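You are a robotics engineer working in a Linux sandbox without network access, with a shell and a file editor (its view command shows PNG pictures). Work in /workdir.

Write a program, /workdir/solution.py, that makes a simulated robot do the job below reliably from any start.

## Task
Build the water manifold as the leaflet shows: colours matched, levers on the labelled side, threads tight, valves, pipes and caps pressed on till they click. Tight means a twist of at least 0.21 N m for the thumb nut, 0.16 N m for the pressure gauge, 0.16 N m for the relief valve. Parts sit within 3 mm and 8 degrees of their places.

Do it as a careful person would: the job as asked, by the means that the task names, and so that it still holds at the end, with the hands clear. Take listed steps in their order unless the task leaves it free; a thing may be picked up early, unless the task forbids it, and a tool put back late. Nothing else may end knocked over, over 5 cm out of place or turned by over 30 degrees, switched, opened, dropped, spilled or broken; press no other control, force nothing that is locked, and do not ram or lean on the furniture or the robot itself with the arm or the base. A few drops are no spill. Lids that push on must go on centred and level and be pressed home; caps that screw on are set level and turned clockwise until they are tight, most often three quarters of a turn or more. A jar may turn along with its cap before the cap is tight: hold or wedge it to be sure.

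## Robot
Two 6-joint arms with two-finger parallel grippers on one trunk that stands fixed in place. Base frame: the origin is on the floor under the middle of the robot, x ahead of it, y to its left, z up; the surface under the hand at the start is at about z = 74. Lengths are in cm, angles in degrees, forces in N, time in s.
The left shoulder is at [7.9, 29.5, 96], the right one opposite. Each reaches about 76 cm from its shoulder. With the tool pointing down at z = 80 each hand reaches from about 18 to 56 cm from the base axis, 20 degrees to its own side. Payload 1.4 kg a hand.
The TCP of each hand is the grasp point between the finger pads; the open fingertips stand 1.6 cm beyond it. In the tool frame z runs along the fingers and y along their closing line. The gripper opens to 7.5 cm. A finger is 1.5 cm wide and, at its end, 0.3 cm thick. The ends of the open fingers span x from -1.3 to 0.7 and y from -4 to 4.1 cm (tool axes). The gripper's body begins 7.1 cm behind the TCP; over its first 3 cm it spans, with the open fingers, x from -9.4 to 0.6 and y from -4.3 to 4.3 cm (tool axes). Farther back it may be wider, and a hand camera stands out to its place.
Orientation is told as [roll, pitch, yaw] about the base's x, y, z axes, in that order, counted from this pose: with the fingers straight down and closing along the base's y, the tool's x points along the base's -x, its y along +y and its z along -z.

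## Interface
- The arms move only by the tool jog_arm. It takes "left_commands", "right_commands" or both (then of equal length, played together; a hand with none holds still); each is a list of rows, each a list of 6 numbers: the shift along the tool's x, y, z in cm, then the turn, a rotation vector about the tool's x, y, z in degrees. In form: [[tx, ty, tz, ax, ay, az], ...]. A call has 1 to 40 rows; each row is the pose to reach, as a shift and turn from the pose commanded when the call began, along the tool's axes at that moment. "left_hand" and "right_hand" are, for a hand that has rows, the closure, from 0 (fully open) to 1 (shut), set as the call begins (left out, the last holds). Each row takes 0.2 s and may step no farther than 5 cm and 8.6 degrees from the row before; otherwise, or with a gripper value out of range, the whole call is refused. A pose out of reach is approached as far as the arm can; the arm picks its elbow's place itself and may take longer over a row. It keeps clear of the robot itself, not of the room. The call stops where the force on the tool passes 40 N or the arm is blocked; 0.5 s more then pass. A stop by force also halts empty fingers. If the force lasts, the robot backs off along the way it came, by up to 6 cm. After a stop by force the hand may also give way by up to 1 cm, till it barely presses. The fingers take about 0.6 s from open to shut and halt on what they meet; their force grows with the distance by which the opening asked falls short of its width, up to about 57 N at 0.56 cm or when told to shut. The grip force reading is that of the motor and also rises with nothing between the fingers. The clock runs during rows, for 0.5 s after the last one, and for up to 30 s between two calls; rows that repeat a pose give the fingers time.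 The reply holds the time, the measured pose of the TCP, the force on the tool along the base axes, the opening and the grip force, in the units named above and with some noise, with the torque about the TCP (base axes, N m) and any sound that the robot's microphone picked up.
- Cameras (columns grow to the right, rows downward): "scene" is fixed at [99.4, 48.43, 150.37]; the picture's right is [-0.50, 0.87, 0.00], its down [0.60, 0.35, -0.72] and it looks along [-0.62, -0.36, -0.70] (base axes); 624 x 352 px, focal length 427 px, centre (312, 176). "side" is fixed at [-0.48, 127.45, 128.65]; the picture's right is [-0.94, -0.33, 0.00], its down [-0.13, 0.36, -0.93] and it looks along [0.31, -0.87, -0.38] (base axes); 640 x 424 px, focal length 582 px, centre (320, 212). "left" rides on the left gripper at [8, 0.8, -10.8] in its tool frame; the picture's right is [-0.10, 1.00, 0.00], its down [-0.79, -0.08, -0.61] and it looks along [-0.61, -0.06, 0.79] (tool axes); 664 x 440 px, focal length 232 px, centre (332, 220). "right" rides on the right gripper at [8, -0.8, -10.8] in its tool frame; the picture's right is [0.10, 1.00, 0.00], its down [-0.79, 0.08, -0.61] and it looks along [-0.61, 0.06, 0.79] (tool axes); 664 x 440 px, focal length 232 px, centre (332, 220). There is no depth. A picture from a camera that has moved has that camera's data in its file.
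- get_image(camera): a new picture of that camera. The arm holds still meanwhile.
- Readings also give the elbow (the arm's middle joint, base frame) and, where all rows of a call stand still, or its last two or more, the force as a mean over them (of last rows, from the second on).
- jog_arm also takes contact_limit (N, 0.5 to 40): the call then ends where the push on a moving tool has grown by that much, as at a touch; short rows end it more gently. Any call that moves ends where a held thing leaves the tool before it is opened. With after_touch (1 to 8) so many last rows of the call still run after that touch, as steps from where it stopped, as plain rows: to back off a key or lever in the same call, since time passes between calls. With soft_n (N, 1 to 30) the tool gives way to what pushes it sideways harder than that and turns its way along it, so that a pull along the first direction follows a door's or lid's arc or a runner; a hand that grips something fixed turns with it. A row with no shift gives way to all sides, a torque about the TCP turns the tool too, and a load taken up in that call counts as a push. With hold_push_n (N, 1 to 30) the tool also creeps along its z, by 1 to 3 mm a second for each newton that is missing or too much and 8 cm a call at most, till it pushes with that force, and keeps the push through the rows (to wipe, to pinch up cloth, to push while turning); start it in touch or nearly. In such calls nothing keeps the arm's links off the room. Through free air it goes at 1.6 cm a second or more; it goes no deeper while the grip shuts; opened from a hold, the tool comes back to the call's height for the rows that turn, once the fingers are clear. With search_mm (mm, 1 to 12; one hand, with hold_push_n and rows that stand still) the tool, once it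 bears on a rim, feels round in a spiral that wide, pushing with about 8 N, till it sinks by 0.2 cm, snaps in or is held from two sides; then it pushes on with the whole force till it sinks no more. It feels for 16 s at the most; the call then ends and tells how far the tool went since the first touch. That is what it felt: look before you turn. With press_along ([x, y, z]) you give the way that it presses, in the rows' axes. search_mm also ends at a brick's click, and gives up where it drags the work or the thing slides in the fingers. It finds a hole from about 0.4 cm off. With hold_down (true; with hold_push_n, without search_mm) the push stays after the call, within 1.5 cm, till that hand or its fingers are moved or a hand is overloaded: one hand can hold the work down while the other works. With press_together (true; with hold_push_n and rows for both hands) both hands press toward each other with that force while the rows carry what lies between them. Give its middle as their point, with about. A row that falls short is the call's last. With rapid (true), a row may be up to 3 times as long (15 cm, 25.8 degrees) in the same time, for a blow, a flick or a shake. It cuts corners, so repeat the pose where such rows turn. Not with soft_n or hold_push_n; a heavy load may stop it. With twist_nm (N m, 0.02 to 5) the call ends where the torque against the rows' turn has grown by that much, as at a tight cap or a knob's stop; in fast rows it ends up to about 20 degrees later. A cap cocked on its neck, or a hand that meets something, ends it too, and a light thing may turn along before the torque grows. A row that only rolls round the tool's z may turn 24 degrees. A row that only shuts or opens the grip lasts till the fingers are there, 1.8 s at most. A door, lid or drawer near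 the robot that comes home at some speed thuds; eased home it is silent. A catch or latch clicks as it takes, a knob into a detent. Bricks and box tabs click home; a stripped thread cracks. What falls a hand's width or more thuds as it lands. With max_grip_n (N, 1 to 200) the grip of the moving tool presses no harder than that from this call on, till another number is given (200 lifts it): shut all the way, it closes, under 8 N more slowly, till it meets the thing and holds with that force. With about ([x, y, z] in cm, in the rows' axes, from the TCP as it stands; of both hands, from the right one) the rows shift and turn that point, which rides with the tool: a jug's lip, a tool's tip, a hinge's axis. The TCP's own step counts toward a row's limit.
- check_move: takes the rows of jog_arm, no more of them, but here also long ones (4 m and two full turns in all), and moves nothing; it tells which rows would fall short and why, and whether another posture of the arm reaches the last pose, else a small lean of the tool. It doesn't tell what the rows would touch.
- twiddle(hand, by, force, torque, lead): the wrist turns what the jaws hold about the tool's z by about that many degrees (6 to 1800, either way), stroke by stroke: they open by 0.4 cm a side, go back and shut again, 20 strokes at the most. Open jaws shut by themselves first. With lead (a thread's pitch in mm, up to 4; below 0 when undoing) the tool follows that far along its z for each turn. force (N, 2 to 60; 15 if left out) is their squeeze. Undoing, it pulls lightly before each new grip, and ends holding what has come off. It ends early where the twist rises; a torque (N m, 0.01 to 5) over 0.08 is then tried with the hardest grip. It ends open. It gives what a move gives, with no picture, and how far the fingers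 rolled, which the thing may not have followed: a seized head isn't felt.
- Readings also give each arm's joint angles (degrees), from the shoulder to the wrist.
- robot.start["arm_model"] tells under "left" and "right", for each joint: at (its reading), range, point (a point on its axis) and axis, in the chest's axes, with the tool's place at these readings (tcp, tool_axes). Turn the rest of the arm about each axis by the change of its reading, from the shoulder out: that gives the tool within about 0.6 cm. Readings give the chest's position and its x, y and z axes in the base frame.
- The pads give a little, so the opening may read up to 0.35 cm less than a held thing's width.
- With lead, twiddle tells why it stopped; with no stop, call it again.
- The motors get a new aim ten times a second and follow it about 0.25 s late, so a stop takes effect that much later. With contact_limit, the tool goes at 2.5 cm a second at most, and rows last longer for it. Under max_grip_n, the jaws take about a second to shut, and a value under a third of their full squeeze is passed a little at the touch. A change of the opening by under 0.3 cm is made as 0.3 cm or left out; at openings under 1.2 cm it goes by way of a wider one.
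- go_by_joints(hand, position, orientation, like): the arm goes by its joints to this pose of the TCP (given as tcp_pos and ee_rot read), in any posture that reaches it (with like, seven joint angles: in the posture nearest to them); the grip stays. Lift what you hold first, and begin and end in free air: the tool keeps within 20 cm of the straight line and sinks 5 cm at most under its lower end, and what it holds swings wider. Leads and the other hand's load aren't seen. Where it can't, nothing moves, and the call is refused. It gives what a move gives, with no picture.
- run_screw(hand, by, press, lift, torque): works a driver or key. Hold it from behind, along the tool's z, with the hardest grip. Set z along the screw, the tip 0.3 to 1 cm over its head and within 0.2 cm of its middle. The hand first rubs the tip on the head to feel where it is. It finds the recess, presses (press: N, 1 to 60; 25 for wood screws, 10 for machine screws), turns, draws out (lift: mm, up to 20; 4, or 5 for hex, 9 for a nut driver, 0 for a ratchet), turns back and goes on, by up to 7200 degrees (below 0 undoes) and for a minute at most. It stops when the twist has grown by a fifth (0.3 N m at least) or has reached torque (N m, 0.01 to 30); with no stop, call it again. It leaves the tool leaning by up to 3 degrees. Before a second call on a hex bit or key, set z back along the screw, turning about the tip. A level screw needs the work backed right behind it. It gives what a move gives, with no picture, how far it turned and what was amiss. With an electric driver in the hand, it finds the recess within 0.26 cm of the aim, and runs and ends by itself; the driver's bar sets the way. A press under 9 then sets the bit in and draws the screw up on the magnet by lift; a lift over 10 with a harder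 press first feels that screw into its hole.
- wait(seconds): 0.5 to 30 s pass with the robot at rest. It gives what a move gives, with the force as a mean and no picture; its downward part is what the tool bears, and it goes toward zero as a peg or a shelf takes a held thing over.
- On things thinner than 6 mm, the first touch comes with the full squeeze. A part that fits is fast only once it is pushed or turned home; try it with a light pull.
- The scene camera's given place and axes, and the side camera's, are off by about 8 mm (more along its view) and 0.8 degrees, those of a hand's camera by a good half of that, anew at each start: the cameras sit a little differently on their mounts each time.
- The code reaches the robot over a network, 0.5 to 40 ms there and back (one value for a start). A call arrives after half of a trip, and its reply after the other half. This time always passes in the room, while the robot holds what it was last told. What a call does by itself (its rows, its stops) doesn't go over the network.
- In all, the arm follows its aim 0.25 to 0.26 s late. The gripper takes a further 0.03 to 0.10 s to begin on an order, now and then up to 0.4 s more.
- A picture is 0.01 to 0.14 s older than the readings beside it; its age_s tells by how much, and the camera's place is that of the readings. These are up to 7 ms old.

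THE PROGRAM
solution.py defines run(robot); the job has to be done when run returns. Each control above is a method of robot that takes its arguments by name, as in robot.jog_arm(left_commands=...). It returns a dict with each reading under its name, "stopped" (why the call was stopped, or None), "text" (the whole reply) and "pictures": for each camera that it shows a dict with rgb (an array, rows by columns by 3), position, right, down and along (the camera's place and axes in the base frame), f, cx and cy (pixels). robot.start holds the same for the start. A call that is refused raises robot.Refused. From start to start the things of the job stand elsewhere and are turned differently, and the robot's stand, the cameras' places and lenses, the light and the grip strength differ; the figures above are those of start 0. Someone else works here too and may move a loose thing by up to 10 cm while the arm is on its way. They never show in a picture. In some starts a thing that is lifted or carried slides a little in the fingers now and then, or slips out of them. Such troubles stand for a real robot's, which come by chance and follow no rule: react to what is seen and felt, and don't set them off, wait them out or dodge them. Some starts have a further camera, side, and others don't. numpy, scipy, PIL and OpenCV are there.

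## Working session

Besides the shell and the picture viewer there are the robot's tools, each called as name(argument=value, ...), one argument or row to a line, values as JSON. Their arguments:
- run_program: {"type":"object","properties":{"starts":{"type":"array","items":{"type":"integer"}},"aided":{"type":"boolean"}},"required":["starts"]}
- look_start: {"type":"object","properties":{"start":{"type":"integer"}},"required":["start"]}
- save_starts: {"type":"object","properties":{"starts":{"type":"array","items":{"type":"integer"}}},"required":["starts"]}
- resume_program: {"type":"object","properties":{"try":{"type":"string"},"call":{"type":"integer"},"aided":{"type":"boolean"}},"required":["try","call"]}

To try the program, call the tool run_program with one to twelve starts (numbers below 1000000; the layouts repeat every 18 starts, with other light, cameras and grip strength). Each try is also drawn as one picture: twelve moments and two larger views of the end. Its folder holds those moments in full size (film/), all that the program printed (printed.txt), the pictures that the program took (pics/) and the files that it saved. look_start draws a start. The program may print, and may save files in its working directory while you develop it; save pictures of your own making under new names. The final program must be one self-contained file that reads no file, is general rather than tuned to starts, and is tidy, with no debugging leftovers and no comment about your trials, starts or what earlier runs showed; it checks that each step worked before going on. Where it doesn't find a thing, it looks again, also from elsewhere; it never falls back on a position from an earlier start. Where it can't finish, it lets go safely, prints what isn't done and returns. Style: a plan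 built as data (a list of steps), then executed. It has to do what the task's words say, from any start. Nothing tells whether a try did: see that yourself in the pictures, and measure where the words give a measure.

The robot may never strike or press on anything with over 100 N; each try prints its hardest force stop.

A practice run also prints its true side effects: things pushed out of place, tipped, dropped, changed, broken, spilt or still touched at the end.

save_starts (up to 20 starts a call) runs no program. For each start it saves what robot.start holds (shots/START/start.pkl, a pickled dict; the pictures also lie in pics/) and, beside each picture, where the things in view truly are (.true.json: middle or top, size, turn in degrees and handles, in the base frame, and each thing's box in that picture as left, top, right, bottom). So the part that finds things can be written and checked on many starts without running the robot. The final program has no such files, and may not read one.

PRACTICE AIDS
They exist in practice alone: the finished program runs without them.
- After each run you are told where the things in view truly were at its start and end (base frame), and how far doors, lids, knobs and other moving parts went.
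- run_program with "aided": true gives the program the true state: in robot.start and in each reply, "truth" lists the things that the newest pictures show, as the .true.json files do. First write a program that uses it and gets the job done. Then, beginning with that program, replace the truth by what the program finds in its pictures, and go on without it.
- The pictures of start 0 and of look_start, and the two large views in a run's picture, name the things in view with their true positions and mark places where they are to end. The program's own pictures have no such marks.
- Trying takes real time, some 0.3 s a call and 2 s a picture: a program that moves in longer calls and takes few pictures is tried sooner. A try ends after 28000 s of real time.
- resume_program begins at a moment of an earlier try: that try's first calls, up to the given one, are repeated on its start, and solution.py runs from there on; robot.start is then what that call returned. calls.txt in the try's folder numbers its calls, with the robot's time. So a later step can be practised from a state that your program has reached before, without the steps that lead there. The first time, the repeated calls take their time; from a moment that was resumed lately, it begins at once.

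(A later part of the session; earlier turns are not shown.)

```bash
cd /workdir && ls && wc -l src/*.py && nproc && free -g
```

```text
__pycache__
ba.py
ba2.py
build.sh
colours.py
data.py
dev.py
drops.txt
ed.py
em.py
em2.py
geo.py
kin.py
lab.py
lagdata.py
lg
pics
py
rec.py
recal.py
resume.txt
runs
shots
show.py
sol.py
solution.py
src
start0
tmp
zs.py
   131 src/10_geometry.py
    69 src/20_solids.py
   177 src/25_parts.py
    33 src/27_colours.py
   228 src/30_vision.py
   238 src/35_detect.py
   144 src/40_arm.py
   109 src/45_scene.py
   241 src/50_motion.py
   238 src/60_world.py
   229 src/70_plan.py
   318 src/80_skills.py
   179 src/85_joints.py
   266 src/90_job.py
  2600 total
2
               total        used        free      shared  buff/cache   available
Mem:               3           0           2           0           0           3
Swap:              0           0           0
```

```bash
cd /workdir && cat src/50_motion.py src/80_skills.py
```

```text
# ---------------------------------------------------------------- moving and looking with one arm

CLEAR = 1.3


class Arm:
    """One arm with its hand camera. Poses are true ones unless they are called told."""

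    def __init__(self, robot, side, scene):
        self.robot, self.side, self.sign, self.scene = robot, side, 1 if side == "left" else -1, scene
        self.chain = Chain(robot.start["arm_model"][side], np.array(robot.start["chest position"]))
        self.calibration = Calibration(self.chain)
        self.joints, self.slack, self.held, self.hold, self.held_width = None, 0.0, None, np.eye(4), 0.0
        self.take(robot.wait(seconds=1))
        self.command = self.told
        picture = robot.get_image(camera=side)["pictures"][side]
        self.told_lens = inverse(self.told) @ self.told_camera(picture)
        self.lens = self.told_lens
        self.palette = None

    @staticmethod
    def told_camera(picture):
        axes = np.c_[picture["right"], picture["down"], picture["along"]]
        return pose(picture["position"], turn(rotvec_of(axes)))

    def take(self, reply):
        def reading(name):
            return np.array(reply[f"{self.side}_{name}"], float)
        rotation = Rotation.from_euler("xyz", reading("ee_rot"), degrees=True).as_matrix()
        self.told = pose(reading("tcp_pos"), rotation @ TOOL_DOWN)
        joints, rough = self.chain.backward(self.told), reading("joint angles")[Chain.JOINTS] * DEG
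        if not abs(joints - rough).max() < DEG:
            joints = rough
        if self.joints is not None:
            self.slack = float(np.clip(self.slack - joints[0] + self.joints[0], -Calibration.PLAY, Calibration.PLAY))
        self.joints, self.width = joints, float(reading("width"))
        self.force, self.moment = reading("ft_force"), reading("moment")
        if self.held and any(sound in reply["text"] for sound in ("snap", "click")):
            self.held.clicked = True
        log_force(self, reading("ft_force"), reply)
        return reply

    @property
    def tool(self):
        return self.calibration.camera(self.joints, self.slack, self.told, self.told_lens) @ inverse(self.lens)

    @property
    def load(self):
        """The pose of the held part."""
        return self.tool @ self.hold

    @property
    def lead(self):
        """How far the command lies below the tool; the soft arm pushes the harder the more that is."""
        return self.told[2, 3] - self.command[2, 3]

    @property
    def link_to_tool(self):
        return self.calibration.mount_error(self.told_lens) @ inverse(self.lens)

    def tool_at(self, joints):
        return self.calibration.arm_error(joints) @ self.chain.forward(joints)[0] @ self.link_to_tool

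    def solve(self, tool):
        """The joints that put the tool at a true pose, or at each of many; NaN where it is out of reach."""
        link = tool @ inverse(self.link_to_tool)
        joints = self.chain.backward(inverse(self.calibration.arm_error(self.joints)) @ link)
        for _ in range(3):
            joints = self.chain.backward(inverse(self.calibration.arm_error(joints)) @ link)
        return joints

    def margin(self, tool):
        return self.chain.margin(self.solve(tool))

    def reach(self, tool):
        joints = self.solve(tool)
        if self.chain.margin(joints) < 0:
            raise Trouble(f"the {self.side} arm cannot reach {tool[:3, 3].round(1)}")
        return joints

    def balls_at(self, joints, width):
        """Balls that cover the hand, the wrist and the forearm."""
        points = self.chain.forward(joints)[2].reshape(-1, 6, 3)
        limb = np.vstack([points[:, 4], *[points[:, 3] * (1 - s) + points[:, 2] * s for s in (0, 0.25, 0.5)]])
        return np.vstack([placed(self.tool_at(joints), hand_balls(width)), balls(limb, 5.5)])

    def own_gap(self, joints, width):
        """How far the hand stays from where the robot would stop it for its own body's sake."""
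        return OWN_BODY.gap(placed(self.chain.forward(joints)[0], hand_balls(width)))

    def gap_at(self, joints, obstacles, width=None):
        width = self.width if width is None else width
        spheres = self.balls_at(joints, width)
        if self.held:
            spheres = np.vstack([spheres, placed(self.tool_at(joints) @ self.hold, balls(self.held.kind.skin, 0))])
        return min(obstacles.gap(spheres), 2 * self.own_gap(joints, width))

    def play(self, poses, width=None, **options):
        """Runs through told poses, one a row. Gives the last reply."""
        for first in range(0, len(poses), 40):
            batch = poses[first:first + 40]
            steps = [inverse(self.command) @ told for told in batch]
            rows = [[*map(float, step[:3, 3]), *map(float, rotvec_of(step[:3, :3]) / DEG)] for step in steps]
            if width is not None:
                options[f"{self.side}_hand"] = float(np.clip(1 - width / OPEN, 0, 1))
            try:
                reply = self.take(self.robot.jog_arm(**{f"{self.side}_commands": rows}, **options))
            except self.robot.Refused as refusal:
                raise Trouble(f"a move of the {self.side} arm was refused: {refusal}") from None
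            self.command = pose(batch[-1][:3, 3], turn(rotvec_of(batch[-1][:3, :3])))
            if "out of reach" in reply["text"] and not reply["stopped"]:
                reply["stopped"] = "a row fell short"
            if reply["stopped"]:
                self.command = self.told
                break
        return reply

    def sweep(self, start, goal, stride, twist):
        """Joint angles from one posture to another, in steps no longer than these."""
        count = int(abs(goal - start).max() / twist) + 1
        while True:
            joints = np.linspace(start, goal, count + 1)
            tools = self.chain.forward(joints)[0]
            turns = np.linalg.norm(rotvec_of(tools[1:, :3, :3] @ tools[:-1, :3, :3].swapaxes(1, 2)), axis=1)
            worst = max(turns.max() / twist, np.linalg.norm(np.diff(tools[:, :3, 3], axis=0), axis=1).max() / stride)
            if worst <= 1:
                return joints[1:]
            count = int(count * worst) + 1

    def route(self, goal, width):
        """Postures that lead to a posture through free air, high over the table where that can be done."""
        known, wary, start = self.scene.obstacles(self.held), self.scene.obstacles(self.held, wary=True), self.joints
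        need = min(CLEAR, self.gap_at(start, known, width) - 0.1, self.gap_at(goal, known, width) - 0.1)

        def free(a, b, obstacles=known):
            return self.gap_at(self.sweep(a, b, 1.5, 6 * DEG), obstacles, width) >= need

        def escapes(end):
            tool = self.tool_at(end)
            inwards = unit((self.chain.points[0] - tool[:3, 3]) * [1, 1, 0])
            lifts = [Z * up + inwards * back for up in (3, 6, 9, 13, 18) for back in (0, 3, 8)]
            raised = [joints for joints in self.solve(shifted(tool, lifts)) if self.chain.margin(joints) > 0]
            return [end] + [joints for joints in raised if free(end, joints)]

        if free(start, goal, known if size((self.tool_at(goal) - self.tool)[:2, 3]) < 5 else wary):
            return [goal]
        ends, high = [escapes(start), escapes(goal)], np.array([0, 105, 60, 90]) * DEG
        for obstacles in (wary, known):
            clear = [[joints for joints in each if self.gap_at(joints, obstacles, width) >= need] for each in ends]
            pairs = sorted(itertools.product(*clear), key=lambda pair: size(pair[0] - start) + size(pair[1] - goal))
            ways = pairs[::1 + len(pairs) // 20] + [[a, np.r_[a[0], high, a[5]], np.r_[b[0], high, b[5]], b]
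                                                    for a, b in pairs[::-1 - len(pairs) // 8]]
            for way in ways:
                if all(free(a, b, obstacles) for a, b in zip(way, way[1:])):
                    return [*way, goal]
        raise Trouble(f"the {self.side} arm finds no free way")

    def travel(self, tool, width=None):
        """Goes to a pose through free air."""
        if not abs(self.chain.backward(self.command) - self.joints).max() < 10 * DEG:
            self.play(self.path(self.told, 2.0))
        way = [self.chain.backward(self.command)]
        way += self.route(self.reach(tool), self.width if width is None else max(width, self.width))
        joints = np.vstack([[*self.sweep(a, b, 3.0, 7.5 * DEG), b] for a, b in zip(way, way[1:]) if size(a - b) > 0])
        self.check(self.play(self.chain.forward(joints)[0], width))

    def path(self, goal, step):
        twist = twist_between(self.command, goal)
        count = int(max(size(twist[3:]) / step, size(twist[:3]) / (6 * DEG))) + 1
        return nudged(self.command, twist * np.linspace(0, 1, count + 1)[1:, None])

    def line(self, tool, step=2.0, width=None, **options):
        """Goes straight to a pose."""
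        return self.play(self.path(self.chain.forward(self.reach(tool))[0], step), width, **options)

    def shift(self, by, step=2.0, width=None, **options):
        return self.play(self.path(shifted(self.command, by), step), width, **options)

    @property
    def emptied(self):
        """Whether the part that should be held is gone from between the fingers."""
        return self.held is not None and self.width < 0.6 * self.held_width

    def check(self, reply):
        if self.emptied:
            raise Trouble(f"the {self.held.kind.name} slipped out of the {self.side} hand")
        if reply["stopped"]:
            raise Trouble(f"the {self.side} arm was stopped: {reply['stopped']}")

    def settle(self, tool, within=0.06, height=0.15, rounds=14):
        """Nudges the soft arm till it rests at a pose, but does not lean on what may hold it up."""
        lead = self.command - self.told
        for _ in range(rounds):
            if size((self.command - self.told - lead)[:3, 3]) > 2.5 or self.force[2] > 17:
                log('  held up', self.force, (self.command - self.told - lead)[:3, 3])
                self.play(self.path(self.told, 1.0))
                return
            miss = twist_between(self.tool, tool)
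            if size(miss[3:5]) < within and abs(miss[5]) < height and size(miss[:3]) < 0.8 * DEG:
                return
            miss[3:] *= min(1.0, 1.0 / (size(miss[3:]) + 1e-9))
            miss[:3] *= min(0.6, 3 * DEG / (size(miss[:3]) + 1e-9))
            self.check(self.play([nudged(self.command, 0.8 * miss)]))

    def look(self):
        self.take(self.robot.wait(seconds=0.5))
        picture = self.robot.get_image(camera=self.side)["pictures"][self.side]
        told = (self.joints, self.slack, self.told_camera(picture) @ inverse(self.told_lens), self.told_lens)
        hand = [(solids, inverse(self.lens) @ frame) for solids, frame in hand_bodies(self.width)]
        camera = self.calibration.camera(*told)
        if self.palette is None:
            self.palette = Palette(wood_colour([Shot(picture, camera, None, hand)]))
        return Shot(picture, camera, self.palette, hand, told)

    def aimed(self, target, distance, yaw, pitch, roll=0.0, drop=-25 * DEG):
        """Tool poses from which the camera shows a point some angle below the picture's middle."""
        cameras = tool_pose((0, 0, 0), yaw, pitch, roll) @ self.lens
        rays = turned(cameras, [0, math.sin(drop), math.cos(drop)])
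        cameras[..., :3, 3] = target - rays * np.asarray(distance)[..., None]
        return cameras @ inverse(self.lens), rays

    def first_free(self, tools, costs):
        """The cheapest of some poses that is in reach and clear of everything."""
        joints, obstacles = self.solve(tools), self.scene.obstacles(self.held)
        order = np.argsort(costs + 0.1 * np.linalg.norm(joints - self.joints, axis=1))
        for k in order[self.chain.margin(joints)[order] > 4 * DEG][:600]:
            if self.gap_at(joints[k], obstacles) >= 1.5:
                return tools[k]
        raise Trouble(f"the {self.side} arm finds no place to look from")

    def look_at(self, target, distance, along=-Z):
        """Takes a picture of a point from about this far and in about this direction."""
        yaw, pitch, roll, far = combinations(np.arange(-135, 136, 15) * DEG, np.arange(-45, 21, 10) * DEG,
                                             np.arange(-30, 31, 15) * DEG, distance * np.array([0.85, 1, 1.2, 1.5]))
        tools, rays = self.aimed(target, far, yaw, pitch, roll)
        hidden = np.isfinite(cast([(TRUNK, self.scene.trunk)], target + 2 * Z, -rays)[0])
        costs = angle_between(rays, along) + abs(far / distance - 1) + 0.3 * abs(roll) + 5 * hidden
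        self.travel(self.first_free(tools, costs))
        return self.look()


# ---------------------------------------------------------------- picking up and putting down

PINCH = np.array([PAD_MIDDLE, 0, FINGERTIP - 0.7])


class Gone(Trouble):
    """A part is not where it was thought to be."""


def standoff(arm, tool, width, least):
    """The lowest pose above this one, and at least so far above it, that is well clear of everything."""
    obstacles, heights = arm.scene.obstacles(arm.held), least + np.arange(-2.1, 9, 0.7)
    poses = shifted(tool, arm.scene.way_up(tool) * heights[:, None])
    gaps = [arm.gap_at(each, obstacles, width) if arm.chain.margin(each) > 2 * DEG else -9 for each in arm.solve(poses)]
    return poses[np.argmax(np.minimum(gaps, CLEAR) - 0.5 * (heights < least - 0.1) * (least + 3 - heights))]


def opening_for(arm, span, tool, part):
    """An opening that leaves about as much room beside a part as beside its neighbours."""
    margins, obstacles = np.array([0.25, 0.4, 0.6, 0.9, 1.3]), arm.scene.obstacles(part)
    widths = np.minimum(span + 2 * margins, OPEN)
    gaps = [room(arm, tool, width, obstacles, 4.0) for width in widths]
    return widths[np.argmax(np.minimum(gaps, margins) + 0.1 * margins)]


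def headroom(part, tool):
    """How far the tool must rise from a grasp for its fingertips to be over the part."""
    return apply(part.frame, part.kind.skin)[:, 2].max() + 0.6 - apply(tool, Z * FINGERTIP)[2]


def reach_down(arm, part, grasp):
    """Looks at a part closely and puts the open fingers round it."""
    scene, name = arm.scene, part.kind.name
    above = headroom(part, part.frame @ grasp.frame)
    arm.travel(standoff(arm, part.frame @ grasp.frame, OPEN, above + 2.0), OPEN)
    shots = [arm.look()]
    seen = track(shots, scene, part)
    if seen is None:
        shots = [arm.look_at(part.centre, 20)]
        seen = track(shots, scene, part)
        arm.travel(standoff(arm, part.frame @ grasp.frame, OPEN, above + 2.0))
    debug(shots[-1], [part.body], part.centre, 'hover')
    if seen is False:
        raise Gone(f"the {name} is not where it was")
    if not part.mounted and second_thought(shots[-1], scene, part):
        raise Trouble(f"the {name} looks different from near")
    for other in scene.parts:
        if other is not part and not other.mounted and size(other.centre - part.centre) < 12:
            track(shots, scene, other, 1.0)
    width = opening_for(arm, grasp.span, part.frame @ grasp.frame, part)
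    hover = shifted(part.frame @ grasp.frame, above * scene.way_up(part.frame @ grasp.frame))
    arm.check(arm.line(hover, width=width))
    arm.settle(hover, 0.12, 0.3)
    shots.append(arm.look())
    if not (track(shots, scene, part, 0.5) or seen and track(shots[1:], scene, part) is not False):
        raise Gone(f"the {name} is not where it was")
    tool = part.frame @ grasp.frame
    arm.check(arm.shift(tool[:3, 3] - arm.tool[:3, 3], 0.7))
    arm.settle(tool, 0.08, 0.08, 8)
    log('  down', tw(arm.tool, tool), 'open', round(width, 2), force(arm))
    if size(twist_between(arm.tool, tool)[3:]) > 0.4:
        raise Trouble(f"the fingers do not get down to the {name}")


def take_hold(arm, part, grasp):
    """Shuts the fingers on the part that is between them."""
    tool = part.frame @ grasp.frame
    arm.play([arm.command] * 3, 0.0)
    log('  shut', arm.width, grasp.width, tw(arm.tool, tool))
    if abs(arm.width - grasp.width) > 0.5:
        raise Trouble(f"the fingers did not shut on the {part.kind.name} as they should")
    slip = twist_between(pose(PINCH), inverse(arm.tool) @ tool @ pose(PINCH)) * [0, 1, 0, 1, 0, 1]
    arm.held, arm.held_width = part, arm.width
    arm.hold = nudged(pose(PINCH), slip) @ pose(-PINCH) @ inverse(grasp.frame)


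def sight_held(arm, shot):
    """Corrects the pose of the held part in the hand, in case it has slid."""
    view, kind = copy.copy(shot), arm.held.kind
    view.camera = arm.lens

    def fit_from(hold, slide):
        spread = np.diag([0.8 * DEG, 10 * slide * DEG, 0.8 * DEG, slide, 0.04, slide]) ** 2
        spread[:3, :3] += np.outer(hold[:3, 2], hold[:3, 2]) * ((6 if kind in VALVES.values() else 1) * DEG) ** 2
        return refine([view], kind.solids, hold, carried(spread, PINCH, hold[:3, 3]), (), (6, 4, 2.5, 1.5))

    shifts = lattice(0.2, 7)[:, [0, 2, 1]]
    holds = swing(about(Y, np.arange(-40, 41, 5) * DEG), PINCH) @ arm.hold
    scores = np.array([likeness(view, kind, hold, view.open, shifts)[0] for hold in holds])
    scores -= 0.1 * dot(shifts, shifts) + 0.1 * abs(np.linspace(-1, 1, len(holds)))[:, None]
    best, shift = np.unravel_index(scores.argmax(), scores.shape)
    slid = turn_lever(view, kind, shifted(holds[best], shifts[shift]), view.open)
    fit, other = fit_from(arm.hold, 0.1), fit_from(slid, 0.25)
    log('  held', fit.hits, round(fit.share, 2), tw(arm.hold, fit.frame), '| other', other.hits, tw(arm.hold, other.frame), arm.width)
    if other.hits > 1.3 * fit.hits + 5 and other.share > 0.5:
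        fit = other
    debug(view, [(kind.solids, fit.frame)], apply(fit.frame, kind.middle), 'held') if fit is other or fit.share < .5 else 0
    if fit.share > 0.25:
        arm.hold = fit.frame


def lift(arm):
    """Raises the held part clear of what it stood on, and out from under the robot's beam."""
    under = BEAM_FRONT + 1.5 - apply(inverse(arm.scene.trunk) @ arm.load, arm.held.kind.skin)[:, 0].min()
    up = 2.5 * arm.scene.way_up(arm.tool)
    arm.check(arm.shift(up + max(under - up[0], 0) * X, 0.6))
    arm.check(arm.line(standoff(arm, arm.tool, arm.width, 2.1), 1.0))
    sight_held(arm, arm.look())


class Descent:
    """Lets a held part down to its seat under a light push, told by how far the command leads the soft arm."""

    def __init__(self, arm, seat, rise):
        self.arm, self.seat, self.rise, self.free = arm, seat, rise, arm.lead + 0.5
        self.sag, self.felt_about = np.nan_to_num(arm.chain.backward(arm.command) - arm.joints), False

    @property
    def height(self):
        return self.arm.load[2, 3] - self.seat[2, 3]

    @property
    def aside(self):
        return size((self.arm.load - self.seat)[:2, 3])

    @property
    def push(self):
        return self.arm.lead - self.free

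    def approach(self):
        """Goes down till the part touches or enters its mate."""
        for _ in range(10):
            before = self.height
            self.step(np.zeros(3), -0.3)
            if self.height > self.rise + 0.1 and self.height < before - 0.1:
                self.free = self.arm.lead
                self.sag = np.nan_to_num(self.arm.chain.backward(self.arm.command) - self.arm.joints)
            if self.push > 0.5 or self.height < self.rise - 0.1:
                break

    def step(self, offset, up, hop=()):
        """Moves towards an offset from the seat's axis and up by so much, by way of the heights of a hop."""
        arm = self.arm
        miss = twist_between(arm.load, shifted(self.seat, offset))
        aim = shifted(arm.command, [*np.clip(0.8 * miss[3:5], -0.25, 0.25), up])
        arm.check(arm.play([shifted(aim, height * Z) for height in (*hop, 0)]))
        log('    step', offset[:2], tw(self.seat, arm.load), 'push', round(self.push, 2), force(arm), truth(arm))

    def feel_in(self, entry, hop, push=0.7):
        """Sets the part down at place after place along a spiral till it sinks in. Gives whether it did."""
        for angle in np.sqrt(4 * math.pi * np.r_[0, 0, 0, np.arange(46)]):
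            if self.height < self.rise - entry or self.aside > 0.7:
                break
            self.felt_about = angle > 0
            offset = 0.085 * angle / (2 * math.pi) * np.array([math.cos(angle), math.sin(angle), 0])
            self.step(offset, max(self.push - push, -0.4), hop if angle else ())
        return self.height < self.rise - entry

    def is_in(self):
        """Whether the part stands upright in its mate, and has not tipped in the fingers or slid down beside it."""
        if self.felt_about and not self.arm.held.kind.squat:
            sight_held(self.arm, self.arm.look())
        log('    is in?', tw(self.seat, self.arm.load))
        return self.aside < 0.6 and self.height > -0.5 and self.arm.load[2, 2] > math.cos(9 * DEG)

    def sink(self, push):
        """Lets the part down as far as it goes, without pressing it sideways."""
        for _ in range(14):
            arm, before = self.arm, self.height
            aside = (arm.told - arm.command)[:2, 3]
            arm.check(arm.shift([*0.5 * aside, self.push - min(max(before, 0) + 0.6, push)], 0.5))
            log('    sink', tw(self.seat, arm.load), 'push', round(self.push, 2), force(arm), truth(arm))
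            if before - self.height < 0.06 and size(aside) < 0.3:
                break


def let_go(arm):
    """Takes the push off, opens the fingers and lifts them clear."""
    part, width = arm.held, arm.width
    arm.play([arm.told] * 2)
    part.frame, arm.held = part.frame if arm.emptied else arm.load, None
    span = max(width, 0 if part.kind is BAR else 2 * abs(apply(arm.hold, part.kind.skin)[:, 1]).max())
    arm.play([arm.command] * 2, opening_for(arm, span, arm.tool, part))
    arm.check(arm.shift(Z * (headroom(part, arm.tool) + 1.0), 0.8))


def set_down(arm, place):
    """Puts the held part down on the table."""
    part = arm.held
    arm.travel(standoff(arm, place @ inverse(arm.hold), arm.width, 2.1))
    sight_held(arm, arm.look())
    arm.check(arm.line(shifted(place, 0.9 * Z) @ inverse(arm.hold)))
    arm.settle(shifted(place, 0.9 * Z) @ inverse(arm.hold), 0.2, 0.25, 8)
    descent = Descent(arm, place, 0.0)
    descent.approach()
    descent.sink(0.5)
    let_go(arm)
    part.frame = shifted(place, (part.frame - place)[:3, 3] * [1, 1, 0])
    part.unsure = bool(part.kind.squat and unsteady(part.kind, place))


def examine(arm, part):
    """Looks at a part that may have tumbled from three sides, to tell which way up it lies."""
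    scene = arm.scene
    outward = unit((part.centre - apply(arm.calibration.foot, arm.chain.points[0])) * [1, 1, 0])
    shots = [arm.look_at(part.centre, 17, unit(about(Z, aside * DEG) @ outward - Z)) for aside in (-80, 0, 80)]
    scene.forget(part)
    found = find_parts(shots, scene, {part.kind: 1}, part.centre + lattice(2.0, 1), tumbled=True)
    for shot in shots: debug(shot, [each.body for each in found], part.centre, 'examine', 3)
    if not found:
        raise Gone(f"the {part.kind.name} is not where it was")
    part.frame, part.unsure = found[0].frame, False
    log('  examined', part.kind.name, part.centre, 'tilt', round(np.degrees(np.arccos(part.frame[2, 2].clip(-1, 1)))), true_part(part))
    scene.parts.append(part)


# ---------------------------------------------------------------- the mounting plate and what is on it

def sight_mount(arm, shot, skip=None):
    """Fits the plate, with all that is mounted on it, to a picture."""
    scene = arm.scene
    solids = PLATE + STUDS + [Solid(apply(inverse(scene.plate) @ part.frame, solid.corners), solid.colour)
                              for part in scene.parts if part.mounted and part not in (skip, arm.held)
                              for solid in part.kind.solids]
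    spread = carried(9 * arm.calibration.uncertainty(shot.told[0], shot.camera), shot.origin, scene.plate[:3, 3])
    others = [(arm.held.kind.solids, shot.camera @ inverse(arm.lens) @ arm.hold)] if arm.held else []
    others += [skip.body] if skip else []
    return refine([shot], solids, scene.plate, spread + spreads(0.1, 0.1, 0.1, 0.1), others, (8, 5, 3, 2, 1.5), 4.0)


def find_plate(arm):
    """Looks for the plate afresh, as it may have been moved."""
    scene = arm.scene
    for along in ((0.4, 0, -1), (0.3, -0.5, -1), (0.3, 0.5, -1)):
        shot = arm.look_at(scene.plate[:3, 3], 30, unit(np.array(along)))
        for guess in (scene.plate, search_plate(shot)):
            if guess is not None:
                others = [(part.kind.solids, guess @ inverse(scene.plate) @ part.frame)
                          for part in scene.parts if part.mounted]
                fit = refine([shot], PLATE, guess, spreads(0.3, 3, 0.7, 0.15), others, (8, 5, 3, 2, 1.5), 4.0)
                log('  plate', fit.hits, round(fit.share, 2), tw(scene.plate, fit.frame))
                if fit.hits > 30 and fit.share > 0.55:
                    scene.move_plate(pose([*fit.frame[:2, 3], TABLE], about(Z, heading(fit.frame))))
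                    return
    raise Trouble("the mounting plate is not to be seen")


def present(arm, place, rise):
    """Brings the held part right over its mate. The place is told in the plate's axes. Gives the seat's pose."""
    scene = arm.scene
    for fresh in (False, True):
        if fresh:
            find_plate(arm)
        arm.travel(standoff(arm, shifted(scene.plate @ place, Z * rise) @ inverse(arm.hold), arm.width, 2.1))
        for close in (False, True):
            shot = arm.look()
            sight_held(arm, shot)
            fit = sight_mount(arm, shot)
            seat = fit.frame @ place
            log('  mount', fit.hits, fit.total, tw(scene.plate @ place, seat))
            debug(shot, [(PLATE + STUDS, fit.frame), (arm.held.kind.solids, arm.load)] + [(p.kind.solids, fit.frame @ inverse(arm.scene.plate) @ p.frame) for p in arm.scene.parts if p.mounted], shifted(seat, Z * rise)[:3, 3], 'mount') if close else 0
            if not fresh and (fit.share < 0.4 < fit.total / 100 or size((seat - scene.plate @ place)[:2, 3]) > 0.6):
                break
            tool = shifted(seat, Z * (rise + 0.9)) @ inverse(arm.hold)
            if not close:
                arm.check(arm.line(tool, 1.0))
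            arm.settle(tool, 0.06 if close else 0.15, 0.25)
        else:
            return seat


def looks_right(miss):
    return size(miss[3:]) < 0.33 and size(miss[:2]) < 7 * DEG and abs(miss[2]) < 6 * DEG


def inspect(arm, part, place, fast):
    """Measures a part that was just let go on its mate. Gives its twist from its place, or None if it is not there.

    It takes a second look, from another side, where the first one is poor or goes against what was felt.
    """
    scene, kind, miss = arm.scene, part.kind, None
    for again in (False, True):
        shot = arm.look_at(part.centre, 16, unit(np.array([0.7, 0, -1]))) if again else arm.look()
        mount = sight_mount(arm, shot, part)
        shot.camera = scene.plate @ inverse(mount.frame) @ shot.camera
        seat = scene.plate @ place
        spread = spreads(0.3, 0.3, 0.1, 0.3) if kind is BAR else spreads(2, 6 if kind.keyed else 0.01, 0.06, 0.3)
        mask = clear_view(shot, scene, part)
        fits = [refine([shot], kind.solids, turn_lever(shot, kind, shifted(seat, up * Z), mask), spread,
                       scene.bodies(part), (4, 2.5, 1.5)) for up in (0, 0.5, 1.0)]
        fit = max(fits, key=lambda each: each.hits * (1.15 if fast and each is fits[0] else 1))
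        log('  inspect', [each.hits for each in fits], fit.total, tw(seat, fit.frame), 'mount', mount.hits, mount.total, truth(arm, kind))
        debug(shot, [(kind.solids, fit.frame)], part.centre, 'inspect')
        if fit.hits > 12 and fit.share > 0.4:
            part.frame, miss = fit.frame, twist_between(seat, fit.frame)
            if looks_right(miss) or not fast:
                break
    return miss


def read_labels(arm, bar):
    """The colours of the labels under the bar's ports."""
    patch = np.c_[tuple(combinations([-1.3], np.linspace(-1, 1, 7), [1.5, 1.7, 1.9]))]
    odds = np.zeros((len(PORTS), len(LABELLED)))
    for aside in (0, 0.4, -0.4):
        shot = arm.look_at(bar.centre, 19, unit(bar.frame[:3, :3] @ [1, aside, -0.9]))
        shot.camera = arm.scene.plate @ inverse(sight_mount(arm, shot).frame) @ shot.camera
        for k, port in enumerate(PORTS):
            points = apply(bar.frame, patch + Y * port)
            odds[k] += [np.mean(shot.odds_at(colour, shot.project(points)) * shot.shows(points))
                        for colour in LABELLED.values()]
        ports, colours = linear_sum_assignment(-odds)
        log('  labels', odds.round(1).tolist())
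        if np.sort(odds[ports, colours])[1] > 0.5:
            return [list(LABELLED)[colour] for colour in colours]
    raise Trouble("the labels on the bar cannot be read")
```

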